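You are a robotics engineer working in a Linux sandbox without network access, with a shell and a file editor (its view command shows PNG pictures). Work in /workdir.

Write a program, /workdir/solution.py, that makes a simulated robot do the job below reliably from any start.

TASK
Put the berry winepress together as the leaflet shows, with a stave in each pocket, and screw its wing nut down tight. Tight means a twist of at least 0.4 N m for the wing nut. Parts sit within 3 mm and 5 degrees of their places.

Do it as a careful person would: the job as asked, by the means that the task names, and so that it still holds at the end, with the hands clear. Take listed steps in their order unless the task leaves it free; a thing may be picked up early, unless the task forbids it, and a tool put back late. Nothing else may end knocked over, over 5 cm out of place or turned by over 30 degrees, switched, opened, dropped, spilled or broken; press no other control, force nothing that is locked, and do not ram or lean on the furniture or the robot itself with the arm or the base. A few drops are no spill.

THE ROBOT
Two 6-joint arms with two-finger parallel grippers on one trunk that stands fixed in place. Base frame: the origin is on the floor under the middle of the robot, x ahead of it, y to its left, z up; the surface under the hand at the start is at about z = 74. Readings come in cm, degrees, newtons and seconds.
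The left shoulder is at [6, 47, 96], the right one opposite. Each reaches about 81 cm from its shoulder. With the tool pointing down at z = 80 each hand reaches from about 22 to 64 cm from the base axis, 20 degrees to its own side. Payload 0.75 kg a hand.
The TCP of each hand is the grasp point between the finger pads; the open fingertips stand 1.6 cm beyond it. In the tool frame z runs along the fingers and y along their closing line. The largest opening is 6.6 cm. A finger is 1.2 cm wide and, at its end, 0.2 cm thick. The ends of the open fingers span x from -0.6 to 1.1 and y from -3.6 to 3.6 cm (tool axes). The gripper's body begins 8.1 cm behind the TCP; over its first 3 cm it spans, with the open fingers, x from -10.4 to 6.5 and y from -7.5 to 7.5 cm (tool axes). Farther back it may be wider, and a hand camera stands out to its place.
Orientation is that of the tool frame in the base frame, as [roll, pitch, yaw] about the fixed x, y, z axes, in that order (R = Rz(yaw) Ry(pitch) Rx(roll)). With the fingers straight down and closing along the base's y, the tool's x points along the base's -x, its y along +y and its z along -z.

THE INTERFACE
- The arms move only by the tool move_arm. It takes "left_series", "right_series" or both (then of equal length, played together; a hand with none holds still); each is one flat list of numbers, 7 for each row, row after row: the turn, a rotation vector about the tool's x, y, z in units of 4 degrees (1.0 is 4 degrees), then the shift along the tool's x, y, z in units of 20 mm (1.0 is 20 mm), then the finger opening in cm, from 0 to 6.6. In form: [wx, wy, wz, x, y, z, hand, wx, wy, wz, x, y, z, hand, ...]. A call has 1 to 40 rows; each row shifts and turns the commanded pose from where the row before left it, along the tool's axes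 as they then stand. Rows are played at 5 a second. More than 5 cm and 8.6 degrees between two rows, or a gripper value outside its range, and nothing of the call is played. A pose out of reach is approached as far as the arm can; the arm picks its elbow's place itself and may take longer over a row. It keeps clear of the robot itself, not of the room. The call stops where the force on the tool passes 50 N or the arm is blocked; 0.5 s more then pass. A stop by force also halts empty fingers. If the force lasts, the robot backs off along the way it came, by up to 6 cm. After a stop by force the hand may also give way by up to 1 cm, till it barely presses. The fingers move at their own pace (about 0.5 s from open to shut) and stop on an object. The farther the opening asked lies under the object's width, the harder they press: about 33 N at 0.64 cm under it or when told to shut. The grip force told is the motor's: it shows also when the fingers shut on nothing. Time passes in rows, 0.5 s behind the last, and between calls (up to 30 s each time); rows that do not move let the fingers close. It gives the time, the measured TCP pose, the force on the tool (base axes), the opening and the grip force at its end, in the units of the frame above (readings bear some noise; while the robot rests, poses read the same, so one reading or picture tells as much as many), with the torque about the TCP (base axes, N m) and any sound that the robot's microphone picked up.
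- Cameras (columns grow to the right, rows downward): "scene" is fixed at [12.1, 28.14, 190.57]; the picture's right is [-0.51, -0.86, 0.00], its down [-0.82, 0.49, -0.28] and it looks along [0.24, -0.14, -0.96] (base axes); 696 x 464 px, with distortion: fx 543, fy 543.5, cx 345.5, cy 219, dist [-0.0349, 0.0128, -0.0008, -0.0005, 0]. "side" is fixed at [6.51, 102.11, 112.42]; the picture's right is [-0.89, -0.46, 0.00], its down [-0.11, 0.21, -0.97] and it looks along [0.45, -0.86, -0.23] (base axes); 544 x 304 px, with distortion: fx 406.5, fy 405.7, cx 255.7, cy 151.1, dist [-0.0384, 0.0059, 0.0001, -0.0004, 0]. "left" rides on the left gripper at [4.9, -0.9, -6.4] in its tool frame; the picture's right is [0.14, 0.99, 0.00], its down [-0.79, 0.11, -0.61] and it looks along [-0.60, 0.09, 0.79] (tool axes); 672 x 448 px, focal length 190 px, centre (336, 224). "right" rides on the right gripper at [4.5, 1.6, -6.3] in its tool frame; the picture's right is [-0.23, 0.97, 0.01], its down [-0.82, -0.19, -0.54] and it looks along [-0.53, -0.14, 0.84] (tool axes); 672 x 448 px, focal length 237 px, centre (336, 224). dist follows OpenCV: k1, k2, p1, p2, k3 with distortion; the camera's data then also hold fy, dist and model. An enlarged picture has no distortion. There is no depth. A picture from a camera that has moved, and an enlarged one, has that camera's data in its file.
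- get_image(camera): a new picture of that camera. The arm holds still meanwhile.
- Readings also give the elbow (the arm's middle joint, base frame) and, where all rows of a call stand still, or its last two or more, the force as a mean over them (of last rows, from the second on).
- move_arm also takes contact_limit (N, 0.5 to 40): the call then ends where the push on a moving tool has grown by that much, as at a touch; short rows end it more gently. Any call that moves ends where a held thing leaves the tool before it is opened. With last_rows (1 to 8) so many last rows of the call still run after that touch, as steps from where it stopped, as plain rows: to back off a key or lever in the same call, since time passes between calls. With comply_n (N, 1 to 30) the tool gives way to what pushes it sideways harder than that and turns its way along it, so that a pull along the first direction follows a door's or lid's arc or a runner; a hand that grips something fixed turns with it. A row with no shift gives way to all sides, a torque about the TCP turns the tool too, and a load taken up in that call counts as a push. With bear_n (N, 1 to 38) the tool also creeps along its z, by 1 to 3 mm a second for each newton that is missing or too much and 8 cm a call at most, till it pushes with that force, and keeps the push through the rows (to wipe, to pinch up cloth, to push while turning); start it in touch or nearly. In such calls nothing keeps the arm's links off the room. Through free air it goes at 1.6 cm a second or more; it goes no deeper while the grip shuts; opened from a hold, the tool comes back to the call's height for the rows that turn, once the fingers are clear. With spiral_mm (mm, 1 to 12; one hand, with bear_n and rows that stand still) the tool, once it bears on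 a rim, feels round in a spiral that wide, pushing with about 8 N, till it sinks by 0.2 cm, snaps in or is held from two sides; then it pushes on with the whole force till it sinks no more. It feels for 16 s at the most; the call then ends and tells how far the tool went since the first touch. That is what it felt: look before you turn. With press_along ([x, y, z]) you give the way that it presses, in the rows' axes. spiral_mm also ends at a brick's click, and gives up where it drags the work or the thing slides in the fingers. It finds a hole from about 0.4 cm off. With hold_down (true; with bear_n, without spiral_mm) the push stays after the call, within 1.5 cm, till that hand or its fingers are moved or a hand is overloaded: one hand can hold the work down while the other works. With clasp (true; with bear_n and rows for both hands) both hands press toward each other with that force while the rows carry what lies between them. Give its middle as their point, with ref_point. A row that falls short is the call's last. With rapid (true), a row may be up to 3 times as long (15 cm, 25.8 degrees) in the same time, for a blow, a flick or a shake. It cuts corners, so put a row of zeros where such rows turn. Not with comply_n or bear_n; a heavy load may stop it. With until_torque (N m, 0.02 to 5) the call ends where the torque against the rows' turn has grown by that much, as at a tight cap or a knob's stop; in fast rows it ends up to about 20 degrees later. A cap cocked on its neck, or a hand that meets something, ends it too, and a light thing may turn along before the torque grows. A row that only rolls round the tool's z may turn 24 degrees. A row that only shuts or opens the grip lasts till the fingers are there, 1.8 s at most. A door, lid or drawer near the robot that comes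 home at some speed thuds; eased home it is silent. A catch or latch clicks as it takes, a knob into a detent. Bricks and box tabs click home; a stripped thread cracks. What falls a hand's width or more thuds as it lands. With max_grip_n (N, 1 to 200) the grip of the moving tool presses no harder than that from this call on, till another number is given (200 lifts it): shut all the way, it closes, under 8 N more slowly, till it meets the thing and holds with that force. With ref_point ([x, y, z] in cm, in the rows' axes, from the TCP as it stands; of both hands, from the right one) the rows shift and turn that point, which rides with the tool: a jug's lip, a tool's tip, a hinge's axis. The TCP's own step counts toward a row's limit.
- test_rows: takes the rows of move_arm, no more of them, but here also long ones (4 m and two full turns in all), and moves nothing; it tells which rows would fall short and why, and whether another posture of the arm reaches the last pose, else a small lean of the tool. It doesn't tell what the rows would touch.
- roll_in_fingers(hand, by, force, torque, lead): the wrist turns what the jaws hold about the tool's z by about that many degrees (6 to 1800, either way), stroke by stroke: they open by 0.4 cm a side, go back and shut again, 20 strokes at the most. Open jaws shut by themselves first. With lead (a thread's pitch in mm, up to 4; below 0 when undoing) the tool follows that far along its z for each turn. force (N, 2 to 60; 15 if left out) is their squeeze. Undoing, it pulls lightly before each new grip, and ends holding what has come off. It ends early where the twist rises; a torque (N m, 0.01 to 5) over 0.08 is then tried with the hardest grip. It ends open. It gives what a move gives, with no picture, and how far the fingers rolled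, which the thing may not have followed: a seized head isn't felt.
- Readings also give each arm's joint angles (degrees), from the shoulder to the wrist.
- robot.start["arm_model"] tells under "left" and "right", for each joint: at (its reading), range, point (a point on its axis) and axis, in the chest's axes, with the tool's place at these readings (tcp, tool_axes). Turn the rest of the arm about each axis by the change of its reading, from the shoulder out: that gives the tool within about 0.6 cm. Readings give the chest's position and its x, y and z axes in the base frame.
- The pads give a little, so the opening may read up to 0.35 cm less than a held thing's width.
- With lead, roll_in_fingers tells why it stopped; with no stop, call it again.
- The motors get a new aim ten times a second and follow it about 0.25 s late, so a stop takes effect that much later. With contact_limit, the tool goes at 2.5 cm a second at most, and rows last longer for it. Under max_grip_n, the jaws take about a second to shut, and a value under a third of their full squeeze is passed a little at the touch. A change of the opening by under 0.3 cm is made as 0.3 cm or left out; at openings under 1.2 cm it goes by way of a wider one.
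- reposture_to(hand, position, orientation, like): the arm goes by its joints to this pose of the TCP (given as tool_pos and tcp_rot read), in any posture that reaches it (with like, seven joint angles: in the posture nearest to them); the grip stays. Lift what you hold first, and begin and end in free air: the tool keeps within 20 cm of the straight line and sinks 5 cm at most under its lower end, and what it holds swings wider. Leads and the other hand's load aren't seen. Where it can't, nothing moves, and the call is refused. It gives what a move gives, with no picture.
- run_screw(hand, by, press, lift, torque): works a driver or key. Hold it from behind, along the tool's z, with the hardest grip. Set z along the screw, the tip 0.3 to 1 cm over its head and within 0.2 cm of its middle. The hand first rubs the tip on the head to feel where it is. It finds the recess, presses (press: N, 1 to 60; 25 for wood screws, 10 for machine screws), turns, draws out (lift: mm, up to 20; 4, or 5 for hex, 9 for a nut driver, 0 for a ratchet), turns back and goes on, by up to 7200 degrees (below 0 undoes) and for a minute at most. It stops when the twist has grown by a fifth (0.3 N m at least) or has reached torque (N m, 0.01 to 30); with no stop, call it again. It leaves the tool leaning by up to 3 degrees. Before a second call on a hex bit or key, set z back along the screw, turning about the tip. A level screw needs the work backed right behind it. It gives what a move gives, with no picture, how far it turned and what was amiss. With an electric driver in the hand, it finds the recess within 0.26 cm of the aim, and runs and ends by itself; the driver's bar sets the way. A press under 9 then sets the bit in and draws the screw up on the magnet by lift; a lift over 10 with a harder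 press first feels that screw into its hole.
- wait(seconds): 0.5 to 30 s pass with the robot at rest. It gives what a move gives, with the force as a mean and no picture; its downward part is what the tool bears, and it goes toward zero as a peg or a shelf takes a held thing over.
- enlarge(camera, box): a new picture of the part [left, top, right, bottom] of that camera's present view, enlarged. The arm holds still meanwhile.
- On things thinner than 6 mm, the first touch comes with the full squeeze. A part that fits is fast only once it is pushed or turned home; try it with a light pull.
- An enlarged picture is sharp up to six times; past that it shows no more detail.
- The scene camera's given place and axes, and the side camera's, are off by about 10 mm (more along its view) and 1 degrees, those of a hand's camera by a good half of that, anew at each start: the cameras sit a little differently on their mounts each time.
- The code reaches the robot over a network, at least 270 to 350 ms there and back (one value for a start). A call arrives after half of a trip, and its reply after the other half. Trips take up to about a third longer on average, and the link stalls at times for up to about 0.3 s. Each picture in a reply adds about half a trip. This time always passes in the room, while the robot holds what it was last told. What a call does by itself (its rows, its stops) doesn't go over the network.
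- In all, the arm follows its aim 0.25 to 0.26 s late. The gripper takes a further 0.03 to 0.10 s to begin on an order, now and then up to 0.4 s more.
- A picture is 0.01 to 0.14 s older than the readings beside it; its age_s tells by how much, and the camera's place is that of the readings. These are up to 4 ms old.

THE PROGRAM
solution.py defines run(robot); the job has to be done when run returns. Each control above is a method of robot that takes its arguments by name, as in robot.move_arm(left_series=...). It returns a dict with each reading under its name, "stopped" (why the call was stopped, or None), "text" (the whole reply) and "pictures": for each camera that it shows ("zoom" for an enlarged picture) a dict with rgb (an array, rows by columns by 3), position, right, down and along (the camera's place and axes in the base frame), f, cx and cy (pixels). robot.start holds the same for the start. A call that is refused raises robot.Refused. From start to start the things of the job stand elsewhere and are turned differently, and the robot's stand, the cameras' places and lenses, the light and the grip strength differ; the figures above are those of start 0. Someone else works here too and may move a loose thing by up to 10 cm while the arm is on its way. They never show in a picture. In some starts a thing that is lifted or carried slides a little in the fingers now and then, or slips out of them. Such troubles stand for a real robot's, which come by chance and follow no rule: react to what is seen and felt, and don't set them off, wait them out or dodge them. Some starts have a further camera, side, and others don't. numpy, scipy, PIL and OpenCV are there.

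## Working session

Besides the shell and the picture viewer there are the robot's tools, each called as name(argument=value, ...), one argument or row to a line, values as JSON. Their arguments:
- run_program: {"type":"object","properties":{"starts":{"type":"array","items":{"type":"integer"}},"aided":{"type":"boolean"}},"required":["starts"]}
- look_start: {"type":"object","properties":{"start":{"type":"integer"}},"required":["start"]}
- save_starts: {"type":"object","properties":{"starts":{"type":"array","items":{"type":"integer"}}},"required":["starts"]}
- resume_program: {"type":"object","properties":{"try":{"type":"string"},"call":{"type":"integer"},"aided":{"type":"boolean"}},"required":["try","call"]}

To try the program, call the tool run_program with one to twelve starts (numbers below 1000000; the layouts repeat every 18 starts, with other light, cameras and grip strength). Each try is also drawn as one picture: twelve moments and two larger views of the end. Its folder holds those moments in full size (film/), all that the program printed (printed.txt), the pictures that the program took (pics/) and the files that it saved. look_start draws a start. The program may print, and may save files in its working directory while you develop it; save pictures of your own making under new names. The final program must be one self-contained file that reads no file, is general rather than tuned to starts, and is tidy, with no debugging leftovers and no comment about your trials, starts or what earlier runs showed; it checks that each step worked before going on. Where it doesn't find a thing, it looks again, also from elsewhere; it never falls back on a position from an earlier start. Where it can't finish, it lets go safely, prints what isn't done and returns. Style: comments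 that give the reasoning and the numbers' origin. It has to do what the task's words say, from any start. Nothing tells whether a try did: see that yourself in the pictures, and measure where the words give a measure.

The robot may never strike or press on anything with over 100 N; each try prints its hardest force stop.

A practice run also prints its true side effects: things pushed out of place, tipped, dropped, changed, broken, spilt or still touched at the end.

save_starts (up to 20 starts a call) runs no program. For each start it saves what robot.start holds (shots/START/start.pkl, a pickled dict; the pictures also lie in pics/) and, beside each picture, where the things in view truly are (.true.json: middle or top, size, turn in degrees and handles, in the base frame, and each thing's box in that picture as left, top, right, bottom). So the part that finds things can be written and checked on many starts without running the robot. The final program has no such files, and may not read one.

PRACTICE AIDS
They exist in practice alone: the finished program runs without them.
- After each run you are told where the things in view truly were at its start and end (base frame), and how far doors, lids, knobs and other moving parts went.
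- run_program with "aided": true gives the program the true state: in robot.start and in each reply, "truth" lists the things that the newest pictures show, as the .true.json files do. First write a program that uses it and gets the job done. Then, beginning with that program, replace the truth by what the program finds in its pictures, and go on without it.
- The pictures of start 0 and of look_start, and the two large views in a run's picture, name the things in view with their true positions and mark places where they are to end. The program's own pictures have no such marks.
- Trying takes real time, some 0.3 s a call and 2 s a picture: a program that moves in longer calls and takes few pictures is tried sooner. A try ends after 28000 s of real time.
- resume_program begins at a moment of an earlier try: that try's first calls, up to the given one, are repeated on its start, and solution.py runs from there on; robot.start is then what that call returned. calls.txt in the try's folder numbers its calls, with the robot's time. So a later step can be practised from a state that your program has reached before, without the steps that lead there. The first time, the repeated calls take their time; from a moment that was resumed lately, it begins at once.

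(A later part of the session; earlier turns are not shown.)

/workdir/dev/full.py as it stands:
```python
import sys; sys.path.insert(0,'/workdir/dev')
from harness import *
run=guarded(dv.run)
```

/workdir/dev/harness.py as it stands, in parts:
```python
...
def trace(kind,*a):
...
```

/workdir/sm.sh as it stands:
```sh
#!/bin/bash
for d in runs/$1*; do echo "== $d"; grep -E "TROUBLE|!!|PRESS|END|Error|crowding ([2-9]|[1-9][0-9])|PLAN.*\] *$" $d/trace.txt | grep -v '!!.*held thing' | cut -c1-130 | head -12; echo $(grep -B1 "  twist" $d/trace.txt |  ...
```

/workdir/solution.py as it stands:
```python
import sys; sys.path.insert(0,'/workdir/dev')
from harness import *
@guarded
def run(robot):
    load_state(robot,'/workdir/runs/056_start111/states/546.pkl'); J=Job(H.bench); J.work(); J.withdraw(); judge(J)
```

resume_program(
  try="056_start111",
  call=546,
  aided=true,
)

```text
start 111: the program ran to its end; ended at 2052 s after 430 calls; force stops 0; side effects: none; picture: runs/057_start111/film.png
truly, at the start (base frame, cm): stave middle [28.9, 38.9, 79.4], turned 111.0 degrees; stave middle [30.3, 35.3, 79.4], turned 111.0 degrees; stave middle [31.8, 31.6, 79.4], turned 111.0 degrees; stave middle [33.2, 28.0, 79.4], turned 111.0 degrees; stave middle [34.6, 24.3, 79.4], turned 108.0 degrees; stave middle [36.5, -10.6, 79.4], turned 98.0 degrees; stave middle [37.3, -14.4, 79.4], turned 101.0 degrees; stave middle [38.1, -18.2, 79.4], turned 101.0 degrees; stave middle [38.9, -22.1, 79.4], turned 101.0 degrees; stave middle [39.6, -25.9, 79.4], turned 101.0 degrees; drain disc middle [46.7, 35.7, 75.5], turned -67.0 degrees; pressing plate middle [33.4, 9.7, 76.4], turned 73.0 degrees; spacer block middle [43.9, -39.8, 75.9], turned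 158.0 degrees; thrust collar middle [44.0, -4.2, 75.2], turned 56.0 degrees; hoop middle [66.4, -38.5, 76.4], turned -127.0 degrees; wing nut middle [50.8, -5.6, 76.3], turned 68.0 degrees
truly, at the end (base frame, cm): stave middle [50.5, 3.3, 81.9], turned -30.0 degrees; stave middle [48.1, 8.6, 81.9], turned -102.0 degrees; stave middle [48.4, 5.6, 81.9], turned -66.0 degrees; stave middle [55.4, 11.8, 81.9], turned -30.0 degrees; stave middle [57.8, 6.6, 81.9], turned -101.0 degrees; stave middle [52.4, 12.3, 81.9], turned -174.0 degrees; stave middle [57.4, 9.6, 81.9], turned 114.0 degrees; stave middle [49.7, 11.2, 81.9], turned -138.0 degrees; stave middle [53.4, 2.8, 81.9], turned 6.0 degrees; stave middle [56.3, 3.9, 81.9], turned 42.0 degrees; drain disc middle [52.9, 7.5, 81.0], turned -151.0 degrees; pressing plate middle [52.9, 7.5, 83.7], turned -160.0 degrees; spacer block middle [53.0, 7.5, 86.7], turned -60.0 degrees; thrust collar middle [52.9, 7.5, 88.5], turned 62.0 degrees; hoop middle [52.8, 7.5, 86.3], turned -83.0 degrees; wing nut middle [53.0, 7.6, 90.8], turned -16.0 degrees
```

```bash
cd /workdir && head -20 runs/057_start111/trace.txt | cut -c1-130; ./sm.sh 057
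```

```text
[547] state saved at t 0
[551]   fit 1 anchor base 0.56 533 [53.92  7.96 74.88] yaw 6.3 lean 0.1 sd [0.08 0.12 0.08]
[555]   fit 2 anchor base 0.55 530 [54.13  7.91 74.64] yaw 6.3 lean 0.1 sd [0.09 0.12 0.07]
[557]   fit 3 look stave 0.69 84 [58.81  7.09 78.2 ] yaw -101.7 lean 0.3 sd [0.08 0.07 0.05]
[559]   fit 4 look stave 0.82 114 [56.39 12.34 78.19] yaw -30.0 lean 0.0 sd [0.06 0.07 0.07]
[561]   fit 5 look stave 0.71 86 [49.49  6.01 78.17] yaw -65.6 lean 0.6 sd [0.07 0.06 0.05]
[563]   fit 6 look stave 0.66 82 [49.13  9.02 78.16] yaw -102.1 lean 0.2 sd [0.07 0.06 0.06]
[565]   fit 7 look stave 0.53 103 [51.54  3.76 78.17] yaw -29.6 lean 0.5 sd [0.07 0.08 0.04]
[567]   fit 8 look stave 0.80 69 [57.26  4.4  78.18] yaw 42.7 lean 0.2 sd [0.07 0.07 0.05]
[569]   fit 9 look stave 0.86 90 [54.51  3.16 78.17] yaw 6.9 lean 0.3 sd [0.06 0.07 0.04]
[571]   fit 10 look stave 0.38 63 [58.46  9.96 78.18] yaw -66.4 lean 0.8 sd [0.09 0.08 0.06]
[572]   fit 11 examine stave 0.81 57 [58.42  9.64 78.88] yaw -65.5 lean 0.8 sd [0.97 0.44 2.81]
[574]   fit 12 look stave 0.42 89 [50.67 11.67 78.16] yaw 42.0 lean 0.2 sd [0.07 0.09 0.04]
[575]   fit 13 examine stave 0.85 73 [50.75 11.21 79.28] yaw 41.2 lean 0.2 sd [0.4  0.65 2.01]
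[577]   fit 14 look stave 0.90 78 [53.43 12.88 78.14] yaw 6.6 lean 0.1 sd [0.06 0.08 0.04]
[577] state saved at t 1248.7
[577] PLAN hoop 0 4.6 right (180, 55, 0, 0.5, 0) 
[580]   fit 15 take hoop 0.81 389 [ 67.71 -37.99  74.73] yaw 142.8 lean 0.1 sd [0.05 0.04 0.04]
[580]   moved by [-0.23 -0.14 -0.05 -0.    0.    0.01]
[585]    settle 3 [ 0.13 -0.03  0.18] [0.07 0.01 0.09]
== runs/057_start111
[751]   travel right crowding 2.0 (9, 99)
[976] END t 2051.1 [] 16 [-1.07 -0.55 -0.14] []
nut height -0.028 yaw -6.6 twist left 1.9 20 n=10 nut height -0.026 yaw -16.6 [963] torque 1.2 [-13.2, 5.2, -0.8] 2.83
```

```bash
cd /workdir && cp dev/full.py solution.py && df -h . | tail -1
```

```text
/dev/vda        252G  7.8G   74G  10% /
```

run_program(
  starts=[120,121,122,123,124,125,126,127,128,129,130,131],
  aided=true,
)

```text
start 120: the program ran to its end; ended at 1743 s after 834 calls; force stops 0; side effects: none; picture: runs/058_start120/film.png
truly, at the start (base frame, cm): stave middle [34.4, 25.7, 77.8], turned 92.0 degrees; stave middle [34.6, 21.9, 77.8], turned 91.0 degrees; stave middle [34.7, 18.0, 77.8], turned -84.0 degrees; stave middle [34.9, 14.2, 77.8], turned -88.0 degrees; stave middle [35.0, 10.4, 77.8], turned 92.0 degrees; stave middle [30.3, -10.6, 77.8], turned 85.0 degrees; stave middle [30.0, -14.4, 77.8], turned 85.0 degrees; stave middle [29.7, -18.3, 77.8], turned -98.0 degrees; stave middle [29.4, -22.1, 77.8], turned 85.0 degrees; stave middle [29.1, -25.9, 77.8], turned 85.0 degrees; drain disc middle [39.1, 38.4, 74.0], turned -12.0 degrees; pressing plate middle [55.9, 18.0, 74.9], turned -141.0 degrees; spacer block middle [38.0, -48.7, 74.4], turned -147.0 degrees; thrust collar middle [37.0, -35.2, 73.7], turned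 -102.0 degrees; hoop middle [53.9, -17.2, 74.9], turned 132.0 degrees; wing nut middle [69.5, -26.0, 74.8], turned 112.0 degrees
truly, at the end (base frame, cm): stave middle [53.1, 2.2, 80.2], turned -42.0 degrees; stave middle [45.2, -2.3, 80.2], turned -78.0 degrees; stave middle [46.6, -4.9, 80.2], turned 138.0 degrees; stave middle [50.3, 3.3, 80.3], turned -6.0 degrees; stave middle [47.5, 2.8, 80.2], turned 30.0 degrees; stave middle [54.5, -0.4, 80.2], turned 102.0 degrees; stave middle [52.3, -5.5, 80.2], turned -150.0 degrees; stave middle [45.5, 0.6, 80.2], turned 66.0 degrees; stave middle [49.4, -6.1, 80.2], turned 173.0 degrees; stave middle [54.2, -3.3, 80.2], turned -114.0 degrees; drain disc middle [49.9, -1.3, 79.4], turned -168.0 degrees; pressing plate middle [50.0, -1.3, 82.0], turned -177.0 degrees; spacer block middle [49.8, -1.3, 84.9], turned 157.0 degrees; thrust collar middle [49.9, -1.4, 86.8], turned 177.0 degrees; hoop middle [50.0, -1.4, 84.7], turned 85.0 degrees; wing nut middle [49.9, -1.3, 89.0], turned 130.0 degrees
A step did not work: the spacer block was no longer in its place.
The press is together and its nut is tight.

start 121: the program ran to its end; ended at 1898 s after 943 calls; force stops 0; side effects: none; picture: runs/058_start121/film.png
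truly, at the start (base frame, cm): stave middle [33.8, 41.5, 78.4], turned 95.0 degrees; stave middle [34.1, 37.3, 78.4], turned 95.0 degrees; stave middle [34.4, 33.1, 78.4], turned 95.0 degrees; stave middle [34.8, 28.9, 78.4], turned 95.0 degrees; stave middle [35.1, 24.6, 78.4], turned 95.0 degrees; stave middle [41.7, -6.1, 78.4], turned 89.0 degrees; stave middle [41.7, -10.3, 78.4], turned 89.0 degrees; stave middle [41.6, -14.6, 78.4], turned 91.0 degrees; stave middle [41.5, -18.8, 78.4], turned 89.0 degrees; stave middle [41.4, -23.1, 78.4], turned 89.0 degrees; drain disc middle [48.6, 58.0, 74.2], turned 16.0 degrees; pressing plate middle [36.7, 14.4, 75.2], turned 145.0 degrees; spacer block middle [67.4, -39.7, 74.7], turned 110.0 degrees; thrust collar middle [61.8, -7.9, 73.9], turned -102.0 degrees; hoop middle [57.0, 30.3, 75.2], turned -25.0 degrees; wing nut middle [51.9, -6.6, 75.1], turned -69.0 degrees
truly, at the end (base frame, cm): stave middle [55.2, 15.5, 81.1], turned 8.0 degrees; stave middle [53.4, 5.5, 81.1], turned -28.0 degrees; stave middle [58.4, 14.8, 81.1], turned -28.0 degrees; stave middle [51.1, 7.9, 81.1], turned -64.0 degrees; stave middle [52.2, 14.0, 81.1], turned 44.0 degrees; stave middle [61.1, 9.3, 81.1], turned 80.0 degrees; stave middle [60.6, 12.4, 81.1], turned 116.0 degrees; stave middle [50.7, 11.1, 81.1], turned 80.0 degrees; stave middle [59.6, 6.4, 81.1], turned 44.0 degrees; stave middle [56.7, 5.0, 81.1], turned 8.0 degrees; drain disc middle [55.9, 10.2, 80.2], turned -96.0 degrees; pressing plate middle [56.0, 10.2, 83.0], turned -88.0 degrees; spacer block middle [55.9, 10.3, 86.3], turned -151.0 degrees; thrust collar middle [56.0, 10.2, 88.3], turned -71.0 degrees; hoop middle [55.9, 10.2, 85.9], turned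 -82.0 degrees; wing nut middle [55.9, 10.2, 90.8], turned -61.0 degrees
A step did not work: the thrust collar was no longer in its place.
The press is together and its nut is tight.

start 122: the program ran to its end; ended at 1841 s after 856 calls; force stops 1, the hardest at 50 N; side effects: none; picture: runs/058_start122/film.png
truly, at the start (base frame, cm): stave middle [39.5, 22.9, 78.8], turned 90.0 degrees; stave middle [39.5, 18.8, 78.8], turned 90.0 degrees; stave middle [39.6, 14.7, 78.8], turned 90.0 degrees; stave middle [39.6, 10.5, 78.8], turned 90.0 degrees; stave middle [39.6, 6.4, 78.8], turned 90.0 degrees; stave middle [30.7, -24.0, 78.8], turned 75.0 degrees; stave middle [29.6, -27.9, 78.8], turned 75.0 degrees; stave middle [28.6, -31.9, 78.8], turned 75.0 degrees; stave middle [27.6, -35.9, 78.8], turned 75.0 degrees; stave middle [26.5, -39.9, 78.8], turned 75.0 degrees; drain disc middle [63.0, 30.0, 74.8], turned -164.0 degrees; pressing plate middle [54.0, 9.9, 75.7], turned -143.0 degrees; spacer block middle [55.5, -19.1, 75.2], turned -10.0 degrees; thrust collar middle [65.9, -20.6, 74.5], turned -98.0 degrees; hoop middle [58.3, -37.4, 75.7], turned -117.0 degrees; wing nut middle [34.3, -2.0, 75.6], turned 26.0 degrees
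truly, at the end (base frame, cm): stave middle [48.8, -9.8, 81.5], turned 134.0 degrees; stave middle [56.3, -2.9, 81.5], turned 133.0 degrees; stave middle [53.7, -1.3, 81.5], turned 169.0 degrees; stave middle [57.1, -8.9, 81.5], turned 61.0 degrees; stave middle [50.5, -1.6, 81.5], turned 25.0 degrees; stave middle [57.7, -5.7, 81.5], turned -83.0 degrees; stave middle [54.8, -11.1, 81.5], turned -155.0 degrees; stave middle [48.2, -3.8, 81.5], turned -119.0 degrees; stave middle [47.5, -6.9, 81.5], turned -83.0 degrees; stave middle [51.6, -11.4, 81.5], turned 169.0 degrees; drain disc middle [52.6, -6.3, 80.6], turned -145.0 degrees; pressing plate middle [52.6, -6.4, 83.3], turned -79.0 degrees; spacer block middle [52.5, -6.4, 86.5], turned -55.0 degrees; thrust collar middle [52.6, -6.4, 88.5], turned -79.0 degrees; hoop middle [52.5, -6.4, 86.1], turned -101.0 degrees; wing nut middle [52.6, -6.4, 90.9], turned -50.0 degrees
A step did not work: the hoop was no longer in its place.
A step did not work: stopped in row 2 (right hand): the force on the tool passed its limit at 50 N (the readings are from after the stop).
The press is together and its nut is tight.

start 123: the program ran to its end; ended at 1701 s after 844 calls; force stops 0; side effects: none; picture: runs/058_start123/film.png
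truly, at the start (base frame, cm): stave middle [34.5, 16.0, 78.5], turned -92.0 degrees; stave middle [34.3, 11.8, 78.5], turned -90.0 degrees; stave middle [34.2, 7.6, 78.5], turned 88.0 degrees; stave middle [34.0, 3.4, 78.5], turned 88.0 degrees; stave middle [33.8, -0.8, 78.5], turned 88.0 degrees; stave middle [31.9, -27.6, 78.5], turned -98.0 degrees; stave middle [31.3, -31.8, 78.5], turned 82.0 degrees; stave middle [30.7, -36.0, 78.5], turned 82.0 degrees; stave middle [30.2, -40.1, 78.5], turned 82.0 degrees; stave middle [29.6, -44.3, 78.5], turned 82.0 degrees; drain disc middle [47.7, 17.6, 74.4], turned 43.0 degrees; pressing plate middle [42.2, -25.9, 75.4], turned 179.0 degrees; spacer block middle [56.0, -20.3, 74.8], turned -4.0 degrees; thrust collar middle [54.2, -46.0, 74.1], turned -56.0 degrees; hoop middle [27.1, -12.7, 75.4], turned -24.0 degrees; wing nut middle [65.3, -45.4, 75.3], turned 20.0 degrees
truly, at the end (base frame, cm): stave middle [50.9, -6.5, 81.3], turned -38.0 degrees; stave middle [52.7, -9.2, 81.3], turned -74.0 degrees; stave middle [47.9, -5.4, 81.3], turned -2.0 degrees; stave middle [47.6, -15.8, 81.3], turned -2.0 degrees; stave middle [44.5, -14.8, 81.3], turned -38.0 degrees; stave middle [42.8, -8.9, 81.3], turned 70.0 degrees; stave middle [44.8, -6.3, 81.3], turned -146.0 degrees; stave middle [50.7, -15.1, 81.3], turned -146.0 degrees; stave middle [42.7, -12.1, 81.3], turned -74.0 degrees; stave middle [52.6, -12.4, 81.3], turned -110.0 degrees; drain disc middle [47.7, -10.8, 80.3], turned 86.0 degrees; pressing plate middle [47.7, -10.6, 83.1], turned 42.0 degrees; spacer block middle [47.6, -10.6, 86.4], turned -85.0 degrees; thrust collar middle [47.7, -10.6, 88.4], turned 47.0 degrees; hoop middle [47.7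, -10.6, 86.1], turned -92.0 degrees; wing nut middle [47.7, -10.7, 90.8], turned 13.0 degrees
A step did not work: stopped in row 6 (right hand): the held thing left the tool.
The press is together and its nut is tight.

start 124: the program ran to its end; ended at 2098 s after 992 calls; force stops 1, the hardest at 50 N; side effects: none; picture: runs/058_start124/film.png
truly, at the start (base frame, cm): stave middle [48.4, 26.5, 78.9], turned 100.0 degrees; stave middle [49.0, 22.9, 78.9], turned 97.0 degrees; stave middle [49.7, 19.2, 78.9], turned 100.0 degrees; stave middle [50.4, 15.6, 78.9], turned 100.0 degrees; stave middle [51.0, 11.9, 78.9], turned 100.0 degrees; stave middle [36.1, -10.6, 78.9], turned 80.0 degrees; stave middle [35.5, -14.2, 78.9], turned 80.0 degrees; stave middle [34.8, -17.9, 78.9], turned 80.0 degrees; stave middle [34.1, -21.6, 78.9], turned 80.0 degrees; stave middle [33.5, -25.2, 78.9], turned -103.0 degrees; drain disc middle [50.2, 42.2, 75.3], turned 151.0 degrees; pressing plate middle [64.2, 37.4, 76.1], turned 44.0 degrees; spacer block middle [37.0, 8.0, 75.6], turned -93.0 degrees; thrust collar middle [23.7, -20.3, 75.0], turned -168.0 degrees; hoop middle [46.1, -28.2, 76.1], turned 33.0 degrees; wing nut middle [38.8, -42.2, 76.0], turned -21.0 degrees
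truly, at the end (base frame, cm): stave middle [58.1, -1.0, 81.3], turned 95.0 degrees; stave middle [49.8, -4.5, 81.3], turned 131.0 degrees; stave middle [56.9, 1.6, 81.3], turned 131.0 degrees; stave middle [48.9, -1.8, 81.3], turned 95.0 degrees; stave middle [54.5, 3.1, 81.3], turned 167.0 degrees; stave middle [52.3, -5.9, 81.3], turned 167.0 degrees; stave middle [51.6, 2.9, 81.3], turned 23.0 degrees; stave middle [49.4, 1.0, 81.3], turned -122.0 degrees; stave middle [55.2, -5.7, 81.3], turned -157.0 degrees; stave middle [57.4, -3.8, 81.3], turned 58.0 degrees; drain disc middle [53.4, -1.4, 80.5], turned -177.0 degrees; pressing plate middle [53.4, -1.5, 83.0], turned 76.0 degrees; spacer block middle [53.4, -1.3, 85.9], turned -31.0 degrees; thrust collar middle [53.4, -1.4, 87.6], turned 60.0 degrees; hoop middle [53.5, -1.4, 85.5], turned 78.0 degrees; wing nut middle [53.4, -1.4, 89.8], turned 125.0 degrees
A step did not work: something is in the right hand's way.
A step did not work: stopped in row 8 (right hand): the force on the tool passed its limit at 50 N (the readings are from after the stop).
A step did not work: the hoop was no longer in its place.
The press is together and its nut is tight.

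start 125: the program ran to its end; ended at 1808 s after 865 calls; force stops 0; side effects: none; picture: runs/058_start125/film.png
truly, at the start (base frame, cm): stave middle [48.6, 34.8, 78.6], turned 74.0 degrees; stave middle [47.5, 31.0, 78.6], turned 74.0 degrees; stave middle [46.4, 27.2, 78.6], turned 74.0 degrees; stave middle [45.4, 23.4, 78.6], turned 74.0 degrees; stave middle [44.3, 19.6, 78.6], turned -104.0 degrees; stave middle [47.6, -17.7, 78.6], turned 47.0 degrees; stave middle [44.7, -20.4, 78.6], turned 43.0 degrees; stave middle [41.9, -23.1, 78.6], turned -135.0 degrees; stave middle [39.0, -25.8, 78.6], turned 43.0 degrees; stave middle [36.2, -28.5, 78.6], turned 43.0 degrees; drain disc middle [58.3, 50.0, 74.8], turned -104.0 degrees; pressing plate middle [65.8, -31.9, 75.6], turned 177.0 degrees; spacer block middle [32.3, -7.7, 75.2], turned 98.0 degrees; thrust collar middle [42.2, -44.2, 74.5], turned 63.0 degrees; hoop middle [58.9, 28.3, 75.6], turned 98.0 degrees; wing nut middle [67.5, -13.5, 75.5], turned 69.0 degrees
truly, at the end (base frame, cm): stave middle [58.3, 6.4, 81.1], turned 170.0 degrees; stave middle [62.2, 2.3, 81.1], turned 98.0 degrees; stave middle [55.3, 5.9, 81.2], turned -154.0 degrees; stave middle [53.0, 3.9, 81.1], turned 62.0 degrees; stave middle [61.7, -0.7, 81.1], turned -118.0 degrees; stave middle [56.5, -3.3, 81.1], turned 170.0 degrees; stave middle [52.5, 0.9, 81.1], turned 98.0 degrees; stave middle [60.9, 5.0, 81.1], turned -46.0 degrees; stave middle [53.8, -1.8, 81.1], turned -46.0 degrees; stave middle [59.5, -2.8, 81.1], turned -154.0 degrees; drain disc middle [57.3, 1.7, 80.3], turned 158.0 degrees; pressing plate middle [57.4, 1.6, 82.9], turned -89.0 degrees; spacer block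 middle [57.3, 1.6, 85.9], turned 162.0 degrees; thrust collar middle [57.5, 1.6, 87.8], turned -9.0 degrees; hoop middle [57.6, 1.5, 85.6], turned 80.0 degrees; wing nut middle [57.4, 1.6, 90.1], turned -169.0 degrees
The press is together and its nut is tight.

start 126: the program ran to its end; ended at 1925 s after 929 calls; force stops 0; side effects: none; picture: runs/058_start126/film.png
truly, at the start (base frame, cm): stave middle [46.3, 46.4, 78.7], turned 70.0 degrees; stave middle [44.9, 42.7, 78.7], turned 70.0 degrees; stave middle [43.6, 39.0, 78.7], turned 70.0 degrees; stave middle [42.2, 35.3, 78.7], turned 70.0 degrees; stave middle [40.9, 31.6, 78.7], turned 70.0 degrees; stave middle [34.2, -1.2, 78.7], turned 95.0 degrees; stave middle [34.6, -5.2, 78.7], turned 95.0 degrees; stave middle [35.0, -9.1, 78.7], turned 95.0 degrees; stave middle [35.3, -13.0, 78.7], turned -84.0 degrees; stave middle [35.7, -17.0, 78.7], turned 95.0 degrees; drain disc middle [57.0, 51.8, 74.9], turned -55.0 degrees; pressing plate middle [50.0, -14.0, 75.8], turned 139.0 degrees; spacer block middle [43.1, -32.9, 75.3], turned -158.0 degrees; thrust collar middle [58.9, -18.6, 74.6], turned -49.0 degrees; hoop middle [35.9, 15.3, 75.8], turned -161.0 degrees; wing nut middle [56.7, -29.6, 75.7], turned 54.0 degrees
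truly, at the end (base frame, cm): stave middle [57.7, 13.3, 81.3], turned 147.0 degrees; stave middle [54.7, 14.0, 81.3], turned -178.0 degrees; stave middle [52.2, 5.2, 81.3], turned 146.0 degrees; stave middle [55.1, 4.3, 81.3], turned 2.0 degrees; stave middle [59.6, 10.9, 81.3], turned -69.0 degrees; stave middle [59.7, 7.9, 81.3], turned 74.0 degrees; stave middle [50.3, 7.5, 81.3], turned 109.0 degrees; stave middle [50.1, 10.5, 81.3], turned 74.0 degrees; stave middle [51.9, 13.1, 81.3], turned 37.0 degrees; stave middle [58.0, 5.4, 81.3], turned 38.0 degrees; drain disc middle [54.9, 9.2, 80.4], turned -53.0 degrees; pressing plate middle [54.9, 9.3, 83.1], turned -129.0 degrees; spacer block middle [54.8, 9.2, 86.1], turned -20.0 degrees; thrust collar middle [55.0, 9.2, 88.0], turned 74.0 degrees; hoop middle [54.9, 9.0, 85.8], turned 92.0 degrees; wing nut middle [54.9, 9.2, 90.3], turned 10.0 degrees
A step did not work: the hoop was no longer in its place.
The press is together and its nut is tight.

start 127: the program ran to its end; ended at 1606 s after 803 calls; force stops 0; side effects: none; picture: runs/058_start127/film.png
truly, at the start (base frame, cm): stave middle [37.8, 27.4, 78.8], turned 85.0 degrees; stave middle [37.5, 23.6, 78.8], turned 85.0 degrees; stave middle [37.2, 19.7, 78.8], turned -97.0 degrees; stave middle [36.8, 15.9, 78.8], turned 85.0 degrees; stave middle [36.5, 12.1, 78.8], turned 85.0 degrees; stave middle [44.5, -25.7, 78.8], turned 62.0 degrees; stave middle [42.7, -29.1, 78.8], turned 62.0 degrees; stave middle [40.9, -32.5, 78.8], turned 62.0 degrees; stave middle [39.2, -35.9, 78.8], turned 62.0 degrees; stave middle [37.4, -39.3, 78.8], turned -115.0 degrees; drain disc middle [54.4, 26.0, 75.1], turned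 180.0 degrees; pressing plate middle [36.9, 3.3, 75.9], turned 47.0 degrees; spacer block middle [34.7, -52.1, 75.5], turned -76.0 degrees; thrust collar middle [54.0, -24.8, 74.8], turned -112.0 degrees; hoop middle [58.4, 7.2, 75.9], turned 90.0 degrees; wing nut middle [61.8, -48.5, 75.8], turned -71.0 degrees
truly, at the end (base frame, cm): stave middle [48.2, -10.1, 81.3], turned 100.0 degrees; stave middle [56.3, -5.8, 81.3], turned 136.0 degrees; stave middle [53.6, -4.5, 81.3], turned -8.0 degrees; stave middle [52.3, -14.0, 81.3], turned -8.0 degrees; stave middle [57.3, -11.4, 81.3], turned 64.0 degrees; stave middle [57.6, -8.4, 81.3], turned 100.0 degrees; stave middle [55.2, -13.5, 81.3], turned 28.0 degrees; stave middle [50.7, -5.0, 81.3], turned -151.0 degrees; stave middle [48.6, -7.2, 81.3], turned -116.0 degrees; stave middle [49.6, -12.7, 81.3], turned -44.0 degrees; drain disc middle [53.0, -9.3, 80.5], turned -143.0 degrees; pressing plate middle [53.0, -9.3, 83.0], turned 9.0 degrees; spacer block middle [52.9, -9.3, 86.0], turned 126.0 degrees; thrust collar middle [53.0, -9.3, 87.8], turned -164.0 degrees; hoop middle [53.0, -9.3, 85.6], turned 82.0 degrees; wing nut middle [52.9, -9.3, 90.0], turned 89.0 degrees
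The press is together and its nut is tight.

start 128: the program ran to its end; ended at 1629 s after 795 calls; force stops 0; side effects: none; picture: runs/058_start128/film.png
truly, at the start (base frame, cm): stave middle [45.8, 37.9, 78.2], turned -99.0 degrees; stave middle [45.1, 34.0, 78.2], turned 81.0 degrees; stave middle [44.5, 30.1, 78.2], turned 81.0 degrees; stave middle [43.9, 26.1, 78.2], turned 81.0 degrees; stave middle [43.3, 22.2, 78.2], turned 81.0 degrees; stave middle [42.7, -22.7, 78.2], turned 68.0 degrees; stave middle [41.2, -26.4, 78.2], turned 68.0 degrees; stave middle [39.7, -30.1, 78.2], turned 68.0 degrees; stave middle [38.2, -33.8, 78.2], turned -115.0 degrees; stave middle [36.7, -37.5, 78.2], turned 68.0 degrees; drain disc middle [64.4, 45.5, 74.3], turned 25.0 degrees; pressing plate middle [52.8, -23.8, 75.2], turned 138.0 degrees; spacer block middle [28.4, -32.5, 74.7], turned -117.0 degrees; thrust collar middle [59.4, -35.5, 74.0], turned -16.0 degrees; hoop middle [58.2, 15.0, 75.2], turned -157.0 degrees; wing nut middle [35.8, -6.6, 75.1], turned 80.0 degrees
truly, at the end (base frame, cm): stave middle [50.0, -7.1, 80.8], turned 133.0 degrees; stave middle [48.7, -4.3, 80.8], turned 97.0 degrees; stave middle [54.7, 1.2, 80.8], turned -11.0 degrees; stave middle [57.3, -0.3, 80.8], turned 133.0 degrees; stave middle [58.6, -3.1, 80.8], turned 97.0 degrees; stave middle [55.7, -8.2, 80.8], turned -155.0 degrees; stave middle [49.3, -1.2, 80.8], turned -119.0 degrees; stave middle [52.8, -8.5, 80.8], turned 169.0 degrees; stave middle [51.6, 0.9, 80.8], turned 24.0 degrees; stave middle [58.0, -6.2, 80.8], turned -119.0 degrees; drain disc middle [53.7, -3.7, 79.9], turned 28.0 degrees; pressing plate middle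 [53.6, -3.7, 82.6], turned -113.0 degrees; spacer block middle [53.6, -3.6, 85.7], turned 7.0 degrees; thrust collar middle [53.7, -3.8, 87.6], turned 77.0 degrees; hoop middle [53.6, -3.6, 85.4], turned -102.0 degrees; wing nut middle [53.6, -3.7, 89.9], turned 120.0 degrees
The press is together and its nut is tight.

start 129: the program ran to its end; ended at 2043 s after 997 calls; force stops 1, the hardest at 50 N; side effects: none; picture: runs/058_start129/film.png
truly, at the start (base frame, cm): stave middle [28.9, 38.9, 79.4], turned 111.0 degrees; stave middle [30.3, 35.3, 79.4], turned 111.0 degrees; stave middle [31.7, 31.6, 79.4], turned 111.0 degrees; stave middle [33.1, 28.0, 79.4], turned 111.0 degrees; stave middle [34.6, 24.3, 79.4], turned 109.0 degrees; stave middle [36.5, -10.6, 79.4], turned 99.0 degrees; stave middle [37.3, -14.4, 79.4], turned 101.0 degrees; stave middle [38.1, -18.2, 79.4], turned 101.0 degrees; stave middle [38.9, -22.1, 79.4], turned 101.0 degrees; stave middle [39.6, -25.9, 79.4], turned 101.0 degrees; drain disc middle [46.7, 35.7, 75.5], turned -67.0 degrees; pressing plate middle [33.4, 9.7, 76.4], turned 73.0 degrees; spacer block middle [43.9, -39.7, 75.9], turned 158.0 degrees; thrust collar middle [44.0, -4.2, 75.2], turned 56.0 degrees; hoop middle [66.4, -38.5, 76.4], turned -127.0 degrees; wing nut middle [50.8, -5.6, 76.3], turned 68.0 degrees
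truly, at the end (base frame, cm): stave middle [50.5, 3.3, 81.9], turned -30.0 degrees; stave middle [48.2, 8.6, 81.9], turned -102.0 degrees; stave middle [48.5, 5.6, 81.9], turned -66.0 degrees; stave middle [55.3, 11.7, 81.9], turned -30.0 degrees; stave middle [57.7, 6.6, 81.9], turned -102.0 degrees; stave middle [52.4, 12.4, 81.9], turned -174.0 degrees; stave middle [57.4, 9.6, 81.9], turned 114.0 degrees; stave middle [49.7, 11.2, 81.9], turned -138.0 degrees; stave middle [53.5, 2.7, 81.9], turned 6.0 degrees; stave middle [56.2, 4.0, 81.9], turned 42.0 degrees; drain disc middle [53.0, 7.6, 81.0], turned -150.0 degrees; pressing plate middle [53.0, 7.5, 83.7], turned -163.0 degrees; spacer block middle [53.0, 7.5, 86.7], turned -64.0 degrees; thrust collar middle [52.9, 7.6, 88.5], turned 62.0 degrees; hoop middle [52.9, 7.6, 86.3], turned -83.0 degrees; wing nut middle [52.9, 7.6, 90.8], turned 6.0 degrees
A step did not work: stopped in row 1 (left hand): the held thing left the tool.
A step did not work: stopped in row 2 (right hand): the force on the tool passed its limit at 50 N (the readings are from after the stop).
The press is together and its nut is tight.

start 130: the program ran to its end; ended at 1732 s after 864 calls; force stops 0; side effects: none; picture: runs/058_start130/film.png
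truly, at the start (base frame, cm): stave middle [30.1, 42.7, 78.1], turned 103.0 degrees; stave middle [31.0, 38.9, 78.1], turned 103.0 degrees; stave middle [31.9, 35.0, 78.1], turned 103.0 degrees; stave middle [32.9, 31.1, 78.1], turned 103.0 degrees; stave middle [33.8, 27.3, 78.1], turned 103.0 degrees; stave middle [36.9, -13.7, 78.1], turned 92.0 degrees; stave middle [36.9, -17.6, 78.1], turned 90.0 degrees; stave middle [36.9, -21.6, 78.1], turned 90.0 degrees; stave middle [36.9, -25.6, 78.1], turned 90.0 degrees; stave middle [36.9, -29.5, 78.1], turned 90.0 degrees; drain disc middle [31.9, 9.2, 74.3], turned -63.0 degrees; pressing plate middle [64.3, -16.2, 75.2], turned -30.0 degrees; spacer block middle [65.5, -40.2, 74.7], turned 15.0 degrees; thrust collar middle [46.1, -19.0, 74.0], turned 34.0 degrees; hoop middle [50.4, 32.4, 75.2], turned -151.0 degrees; wing nut middle [60.8, -30.1, 75.1], turned 105.0 degrees
truly, at the end (base frame, cm): stave middle [48.6, 1.4, 80.7], turned -24.0 degrees; stave middle [54.9, 8.3, 80.7], turned -60.0 degrees; stave middle [49.6, 10.8, 80.7], turned 12.0 degrees; stave middle [52.6, 10.4, 80.7], turned -24.0 degrees; stave middle [46.3, 3.4, 80.7], turned -60.0 degrees; stave middle [55.6, 5.3, 80.7], turned 84.0 degrees; stave middle [51.7, 1.0, 80.7], turned -168.0 degrees; stave middle [54.4, 2.5, 80.7], turned -132.0 degrees; stave middle [47.0, 9.2, 80.7], turned -132.0 degrees; stave middle [45.7, 6.4, 80.7], turned -96.0 degrees; drain disc middle [50.6, 6.0, 79.8], turned 54.0 degrees; pressing plate middle [50.6, 5.9, 82.5], turned -64.0 degrees; spacer block middle [50.6, 5.9, 85.6], turned 11.0 degrees; thrust collar middle [50.7, 5.9, 87.5], turned -29.0 degrees; hoop middle [50.5, 5.8, 85.2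], turned -78.0 degrees; wing nut middle [50.6, 5.9, 89.8], turned 141.0 degrees
The press is together and its nut is tight.

start 131: the program ran to its end; ended at 1820 s after 873 calls; force stops 0; side effects: none; picture: runs/058_start131/film.png
truly, at the start (base frame, cm): stave middle [42.0, 32.0, 79.4], turned 58.0 degrees; stave middle [39.9, 28.5, 79.4], turned 58.0 degrees; stave middle [37.7, 25.0, 79.4], turned 58.0 degrees; stave middle [35.5, 21.5, 79.4], turned 58.0 degrees; stave middle [33.4, 18.0, 79.4], turned 59.0 degrees; stave middle [44.6, -13.3, 79.4], turned 71.0 degrees; stave middle [43.1, -17.1, 79.4], turned 70.0 degrees; stave middle [41.7, -21.0, 79.4], turned 73.0 degrees; stave middle [40.3, -24.8, 79.4], turned 70.0 degrees; stave middle [38.8, -28.7, 79.4], turned -112.0 degrees; drain disc middle [43.6, 46.8, 75.4], turned -24.0 degrees; pressing plate middle [54.0, -42.3, 76.3], turned 171.0 degrees; spacer block middle [43.0, -44.0, 75.8], turned -61.0 degrees; thrust collar middle [62.3, -40.8, 75.1], turned 28.0 degrees; hoop middle [31.5, 0.8, 76.3], turned -76.0 degrees; wing nut middle [65.6, -10.6, 76.2], turned -43.0 degrees
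truly, at the end (base frame, cm): stave middle [45.0, -3.8, 82.1], turned 139.0 degrees; stave middle [53.3, 1.2, 82.1], turned 103.0 degrees; stave middle [43.4, -1.1, 82.1], turned -77.0 degrees; stave middle [48.8, 5.2, 82.1], turned -5.0 degrees; stave middle [51.7, 4.0, 82.1], turned -41.0 degrees; stave middle [53.1, -1.9, 82.1], turned 67.0 degrees; stave middle [47.9, -5.0, 82.1], turned -5.0 degrees; stave middle [51.1, -4.3, 82.1], turned 31.0 degrees; stave middle [43.7, 2.1, 82.1], turned -113.0 degrees; stave middle [45.7, 4.5, 82.1], turned 30.0 degrees; drain disc middle [48.4, 0.1, 81.1], turned 35.0 degrees; pressing plate middle [48.4, 0.1, 83.9], turned -59.0 degrees; spacer block middle [48.3, 0.2, 87.1], turned 100.0 degrees; thrust collar middle [48.4, 0.1, 89.0], turned 113.0 degrees; hoop middle [48.3, -0.1, 86.7], turned -95.0 degrees; wing nut middle [48.4, 0.1, 91.4], turned -177.0 degrees
The press is together and its nut is tight.
```

```bash
cd /workdir && ./sm.sh 058 2>&1 | cut -c1-160 | head -80
```

```text
== runs/058_start120
[454] PRESS hoop 0.5 right (90, 33, 0, 1.5, 2) [-4.75  0.02  1.76]
[520] TROUBLE the spacer block was no longer in its place
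[834] END t 1742.5 [] 16 [-0.23  0.09 -0.04] ['stave 0.20 3', 'hoop 0.21 1']
nut height -0.054 yaw 137.5 twist right 6.5 11 n=1 nut height -0.053 yaw 129.7 [821] torque 1.12 [27.9, 14.2, -3.0] 3.67
== runs/058_start121
[565] PLAN thrust collar 0 13.1 right (0, 33, 0, 3.4, 0) [34.3  -0.   73.33]
[612] TROUBLE the thrust collar was no longer in its place
[943] END t 1897.5 [] 16 [ 0.11  0.53 -0.08] []
nut height -0.047 yaw 127.7 twist left 16.2 9 -- nut height -0.057 yaw 122.7 twist left 18.5 8 n=11 nut height -0.038 yaw 122.6 -- nut height -0.057 yaw 122.7 -
== runs/058_start122
[130]   travel left crowding 4.2 (9, 88)
[444] TROUBLE the hoop was no longer in its place
[812] !! move_arm ['stopped in row 2 (right hand): the force on the tool passed its limit at 50 N (the readings are from after the
[812] TROUBLE stopped in row 2 (right hand): the force on the tool passed its limit at 50 N (the readings are from after the stop)
[856] END t 1840.4 [] 16 [-0.31  0.13 -0.05] []
nut height -0.030 yaw 140.2 twist right 7.0 12 n=1 nut height -0.051 yaw 130.2 [843] torque 1.51 [29.4, 12.1, -1.8] 4.37
== runs/058_start123
[478] PRESS hoop -2.6 right (0, 33, 0, 0.5, 0) [-0.35  6.1   3.53]
[540] TROUBLE stopped in row 6 (right hand): the held thing left the tool
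[844] END t 1700.2 [] 16 [-0.07  0.47 -0.21] ['drain disc 0.20 0']
nut height -0.010 yaw -155.2 twist right 1.1 17 n=11 nut height -0.028 yaw -167.2 [831] torque 1.18 [-13.1, -20.2, -0.4] 3.03
== runs/058_start124
[421] TROUBLE something is in the right hand's way
[499] !! move_arm ['stopped in row 8 (right hand): the force on the tool passed its limit at 50 N (the readings are from after the
[499] TROUBLE stopped in row 8 (right hand): the force on the tool passed its limit at 50 N (the readings are from after the stop)
[625] TROUBLE the hoop was no longer in its place
[992] END t 2097.5 [] 16 [-0.36  0.25 -0.14] []
nut height -0.045 yaw 133.1 twist right 7.9 19 n=1 nut height -0.045 yaw 124.5 [979] torque 1.25 [29.3, 15.8, -4.3] 3.96
== runs/058_start125
[500] PRESS hoop 2.5 right (180, 55, 0, 0.5, 0) [ 0.27 -5.7   3.  ]
[865] END t 1806.9 [] 16 [-0.28 -0.11 -0.08] ['hoop 0.24 0']
nut height -0.024 yaw 20.4 twist left 6.3 19 n=1 nut height -0.031 yaw 11.5 [851] torque 1.41 [18.4, -23.1, -1.5] 3.04
== runs/058_start126
[469] TROUBLE the hoop was no longer in its place
[501] PRESS hoop 0.0 left (0, 33, 0, 0.5, 0) [-0.01  5.53  2.93]
[522] PLAN pressing plate 0 11.7 right (0, 24, 0, 3.6, 0) [34.3   9.   74.12]
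[620] PLAN thrust collar 0 11.5 right (0, 24, 0, 3.2, 0) [31.9   6.   74.12]
[901] PRESS hoop 0.1 left (0, 33, 0, 0.5, 0) [-0.01  5.52  2.91]
[929] END t 1924.4 [] 16 [-0.06  0.36 -0.16] ['hoop 0.22 0']
nut height -0.033 yaw 18.1 twist left 2.4 27 n=5 nut height -0.035 yaw 9.4 [893] torque 1.43 [13.4, -17.2, -4.1] 2.93
== runs/058_start127
[791] !! move_arm ["right hand out of reach, approached as far as the arm can: row 1 (row 1: the arm can't take that pose from thi
[803] END t 1604.9 [] 16 [-0.19 -0.15 -0.23] []
nut height -0.052 yaw 97.1 twist right 2.0 27 n=9 nut height -0.071 yaw 88.9 [790] torque 1.15 [21.9, 13.7, -4.2] 2.81
== runs/058_start128
[795] END t 1628.4 [] 16 [ 0.42  0.36 -0.08] ['stave 0.21 3']
nut height -0.029 yaw 123.5 twist right 6.1 22 n=3 nut height -0.035 yaw 119.3 [782] torque 1.23 [25.4, 15.6, -2.0] 2.89
== runs/058_start129
[610] TROUBLE stopped in row 1 (left hand): the held thing left the tool
[689] !! move_arm ['stopped in row 2 (right hand): the force on the tool passed its limit at 50 N (the readings are from after the
[689] TROUBLE stopped in row 2 (right hand): the force on the tool passed its limit at 50 N (the readings are from after the stop)
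[997] END t 2042.1 [] 16 [-1.08 -0.39 -0.1 ] []
nut height -0.049 yaw 14.8 twist left 2.2 26 n=10 nut height -0.065 yaw 6.1 [983] torque 1.18 [-6.7, 2.8, 1.3] 2.86
== runs/058_start130
[467] PRESS hoop -0.1 left (0, 33, 0, 0.5, 0) [-0.17  5.66  2.95]
[864] END t 1731.5 [] 16 [ 0.05  0.26 -0.1 ] []
nut height -0.030 yaw -24.4 twist left 1.9 18 n=9 nut height -0.040 yaw -39.4 [850] torque 1.17 [-18.8, 9.9, -2.2] 2.94
== runs/058_start131
[467] PRESS hoop -0.4 left (0, 33, 0, 0.5, 0) [-0.2   5.84  3.44]
[489] PRESS hoop 0.3 left (0, 33, 0, 0.5, 0) [-0.09  5.74  2.99]
[873] END t 1819.9 [] 16 [ 0.06  0.15 -0.24] ['hoop 0.23 0']
nut height -0.008 yaw -164.6 twist left 3.5 27 n=10 nut height -0.035 yaw -177.3 [859] torque 1.12 [17.5, -24.5, -2.5] 2.98
```

```bash
cd /workdir; cat > seg.sh <<'E'
#!/bin/bash
# trace lines of RUN between calls A and B
awk -F'[][]' -v a=$2 -v b=$3 '$2>=a && $2<=b' runs/$1/trace.txt | grep -v "anchor base" | cut -c1-${4:-150}
E
chmod +x seg.sh; ./seg.sh 058_start122 785 850 260 | tail -50
```

```text
[787]   push 115 lag 1.5 force 19
[788]   push 105 lag -0.1 force 21
[789]   push 98 lag 0.9 force 21
[790]   push 90 lag 1.4 force 21
[791]   push 83 lag 2.2 force 21
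[792]   push 75 lag 2.1 force 22
[793]   push 70 lag 5.1 force 17
[794]   push 59 lag 3.7 force 22
[798]   fit 158 look wing nut 0.58 369 [52.88 -6.51 89.19] yaw 47.4 lean 0.1 sd [0.04 0.04 0.03]
[798]   nut height 0.016 yaw 47.4
[801]    settle 1 [-0.02 -0.07  0.14] [-0.02 -0.07  0.14]
[801]   push 251 lag 1.4 force 18
[802]   push 242 lag 0.6 force 20
[803]   push 235 lag 1.9 force 20
[804]   push 227 lag 2.0 force 18
[805]   push 220 lag 2.6 force 16
[806]   push 212 lag 2.4 force 7
[807]   push 205 lag 4.1 force 15
[808]   push 197 lag 3.3 force 15
[809]   push 188 lag 2.4 force 17
[810]   push 180 lag 2.3 force 17
[811]   push 172 lag 2.2 force 18
[812] !! move_arm ['stopped in row 2 (right hand): the force on the tool passed its limit at 50 N (the readings are from after the stop); the commanded pose is now the measured one'] [[0.8, -1.4, 0.5], [-0.9, -0.3, -0.4]]
[812] TROUBLE stopped in row 2 (right hand): the force on the tool passed its limit at 50 N (the readings are from after the stop)
[816] state saved at t 1764.1
[820]    settle 1 [ 0.05 -0.12  0.23] [ 0.05 -0.12  0.23]
[820]   push 250 lag 0.5 force 16
[821]   push 242 lag 0.4 force 20
[822]   push 233 lag 0.0 force 18
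[823]   push 227 lag 1.5 force 19
[824]   push 219 lag 1.2 force 16
[825]   push 208 lag -1.3 force 8
[826]   push 201 lag -0.4 force 15
[827]   push 192 lag -0.9 force 15
[828]   push 184 lag -1.2 force 16
[829]   push 177 lag -0.8 force 16
[830]   push 168 lag -1.7 force 16
[831]   push 164 lag 2.6 force 20
[832]   push 158 lag 4.9 force 21
[833]   push 154 lag 9.0 force 30
[834]   push 151 lag 13.9 force 38
[838]   fit 159 look wing nut 0.65 345 [52.9  -6.52 89.15] yaw 140.2 lean 0.1 sd [0.04 0.04 0.03]
[838]   nut height -0.030 yaw 140.2
[838]   twist right 7.0 12
[843]    settle 1 [ 0.02 -0.06  0.21] [ 0.02 -0.06  0.21]
[843]   torque 1.51 [29.4, 12.1, -1.8] 4.37
[847]   fit 160 look wing nut 0.68 323 [52.9  -6.52 89.13] yaw 130.2 lean 0.0 sd [0.04 0.04 0.03]
[847]   nut height -0.051 yaw 130.2
[850]   fit 161 look hoop 0.68 498 [52.81 -6.61 84.3 ] yaw 168.9 lean 0.2 sd [0.04 0.05 0.03]
[850]   sits [-0.01  0.05 -0.02 -0.05  0.03  0.02]
```

```bash
cd /workdir && ./seg.sh 058_start124 400 560 250 | grep -v "look stave 0.[6-9]" | head -70
```

```text
[400]   down 0.42 [-0.06 -0.02  0.49] [3.3, 3.5, 5.0]
[402]   fit 98 look stave 0.56 16 [54.32 -6.62 78.64] yaw -12.7 lean 14.5 sd [0.62 0.28 0.19]
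[402]   slid [ -0.06  -0.02  -0.13  -0.07 -14.51  -0.14] 0.56 [0.62 0.28 0.19]
[414]    settle 9 [ 0.47 -0.51  0.07] [ 0.   -0.04 -0.07]
[420]   slid [ 0.06  0.04 -0.05  1.14  6.12  0.02] 0.88 [0.07 0.05 0.11]
[421]    settle 1 [-0.45  0.9   0.59] [-0.45  0.9   0.59]
[421] TROUBLE something is in the right hand's way
[426]   slid [-0.07 -0.02  0.   -0.85  0.43  0.76] 0.76 [0.05 0.05 0.05]
[426]   over place: lift 4.0 fall 0.00
[430]    settle 2 [0.04 0.02 0.05] [ 0.02  0.03 -0.03]
[430]   slid [ 0.03  0.01 -0.02 -0.17 -0.52 -0.14] 0.87 [0.04 0.05 0.05]
[431]   down -0.28 [-0.04  0.04  0.05] [0.5, 3.1, 10.7]
[432]   down -0.64 [0.09 0.2  0.03] [-1.9, 0.1, 13.7]
[433]   down -0.96 [0.14 0.28 0.04] [-2.1, -1.7, 17.1]
[436]   slid [-0.01 -0.01 -0.03 -0.13  0.26 -0.28] 0.84 [0.05 0.05 0.05]
[441]   sits [-0.03  0.21  0.04 -0.14 -0.02  0.25]
[442] state saved at t 1031.2
[442] PLAN stave 7 4.5 right (0, 41, 0, 0.8, 0) 
[447]   fit 107 take stave 0.97 96 [29.37 -7.45 74.61] yaw 150.0 lean 0.1 sd [0.09 0.04 0.09]
[447]   moved by [-0.15  0.08 -0.01 -0.    0.   -0.  ]
[451]    settle 2 [0.02 0.02 0.03] [-0.01 -0.   -0.03]
[451]   gripped 0.73 0.84 [-0.    0.   -0.03]
[456]   slid [ 0.01  0.05  0.17 -0.39  0.5  -0.79] 0.81 [0.08 0.06 0.05]
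[456]   over place: lift 9.0 fall 0.61
[460]    settle 2 [-0.03 -0.07 -0.09] [ 0.05 -0.03  0.12]
[471]   slid [ 0.01  0.   -0.01 -0.02  0.05  0.55] 0.85 [0.13 0.12 0.4 ]
[472]   down 0.94 [-0.04  0.07  1.04] [2.8, 3.0, 4.3]
[473]   down 0.5 [-0.03  0.1   0.6 ] [1.6, 2.7, 5.6]
[475]   fit 114 look stave 0.25 12 [54.36 -6.49 78.59] yaw -13.0 lean 14.9 sd [0.7  0.29 0.2 ]
[475]   slid [  0.07  -0.01  -0.02  -0.02 -15.01  -0.04] 0.25 [0.7  0.29 0.2 ]
[489]    settle 10 [ 0.41 -0.37  0.09] [ 0.21 -0.21  0.01]
[489]   slid [-0.16 -0.02  0.1   1.67 12.81 -0.58] 0.9 [0.1  0.05 0.08]
[495]    settle 5 [-0.56  0.74  0.13] [0.02 0.03 0.01]
[495]   down 0.94 [0.03 0.04 1.65] [-3.7, -2.9, 9.9]
[496]   down -0.11 [ 0.05 -0.04  0.04] [-5.4, -4.6, 6.6]
[498]   fit 116 look stave 0.20 35 [51.14 -5.78 77.25] yaw -13.3 lean 14.6 sd [0.62 0.22 0.4 ]
[498]   slid [ 0.4  -0.01  0.61 -0.16 14.57  0.11] 0.2 [0.62 0.22 0.4 ]
[499] !! move_arm ['stopped in row 8 (right hand): the force on the tool passed its limit at 50 N (the readings are from after the stop); the commanded pose is now the measured one'] [[-0.3, 3.5, -3.7], [-5.5, -8.7, -1.7]]
[499] TROUBLE stopped in row 8 (right hand): the force on the tool passed its limit at 50 N (the readings are from after the stop)
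[505]   slid [ 0.05 -0.01 -0.28 -1.23 -6.52  0.54] 0.68 [0.13 0.06 0.15]
[508]   slid [-0.32  0.01 -0.35 -0.28  0.81  0.53] 0.95 [0.08 0.04 0.08]
[511]   slid [-0.05  0.01 -0.05  0.17  0.29  0.14] 0.96 [0.11 0.05 0.09]
[511]   over place: lift 4.0 fall 0.00
[515]    settle 2 [ 0.03 -0.01  0.02] [ 0.04 -0.01  0.03]
[515]   slid [ 0.   -0.01 -0.02 -0.2   0.21 -0.21] 0.98 [0.13 0.06 0.11]
[516]   down -0.33 [0.17 0.1  0.06] [-4.9, -6.3, 7.7]
[517]   down -0.7 [0.26 0.19 0.06] [-8.4, -10.8, 11.3]
[518]   down -1.06 [0.38 0.27 0.06] [-7.9, -10.3, 15.1]
[521]   slid [-0.04 -0.   -0.01  0.3   0.67 -0.16] 0.89 [0.13 0.06 0.11]
[527]   sits [ 0.17  0.3   0.08 -0.07 -0.21  0.97]
[528] state saved at t 1194.2
[528] PLAN stave 7 4.6 right (0, 48, 0, 0.8, 0) 
[534]   fit 124 take stave 0.89 95 [ 45.38 -17.84  74.64] yaw -28.4 lean 0.2 sd [0.09 0.05 0.08]
[534]   moved by [-0.01 -0.03 -0.01  0.   -0.    0.01]
[538]    settle 2 [ 0.01 -0.04  0.02] [ 0.03 -0.09  0.  ]
[538]   gripped 0.73 0.84 [ 0.1  -0.09 -0.  ]
[543]   slid [-0.12  0.04  0.18 -0.45  0.38 -0.09] 0.8 [0.07 0.05 0.05]
[543]   over place: lift 9.0 fall 0.78
[547]    settle 2 [ 0.08 -0.02  0.2 ] [0.07 0.06 0.09]
[558]   slid [ 0.04  0.   -0.04  0.42  0.03  0.32] 0.93 [0.13 0.14 0.4 ]
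[559]   down 0.94 [-0.03  0.05  1.08] [1.9, 2.8, 4.3]
[560]   down 0.63 [-0.05  0.03  0.75] [1.7, 3.5, 4.4]
```

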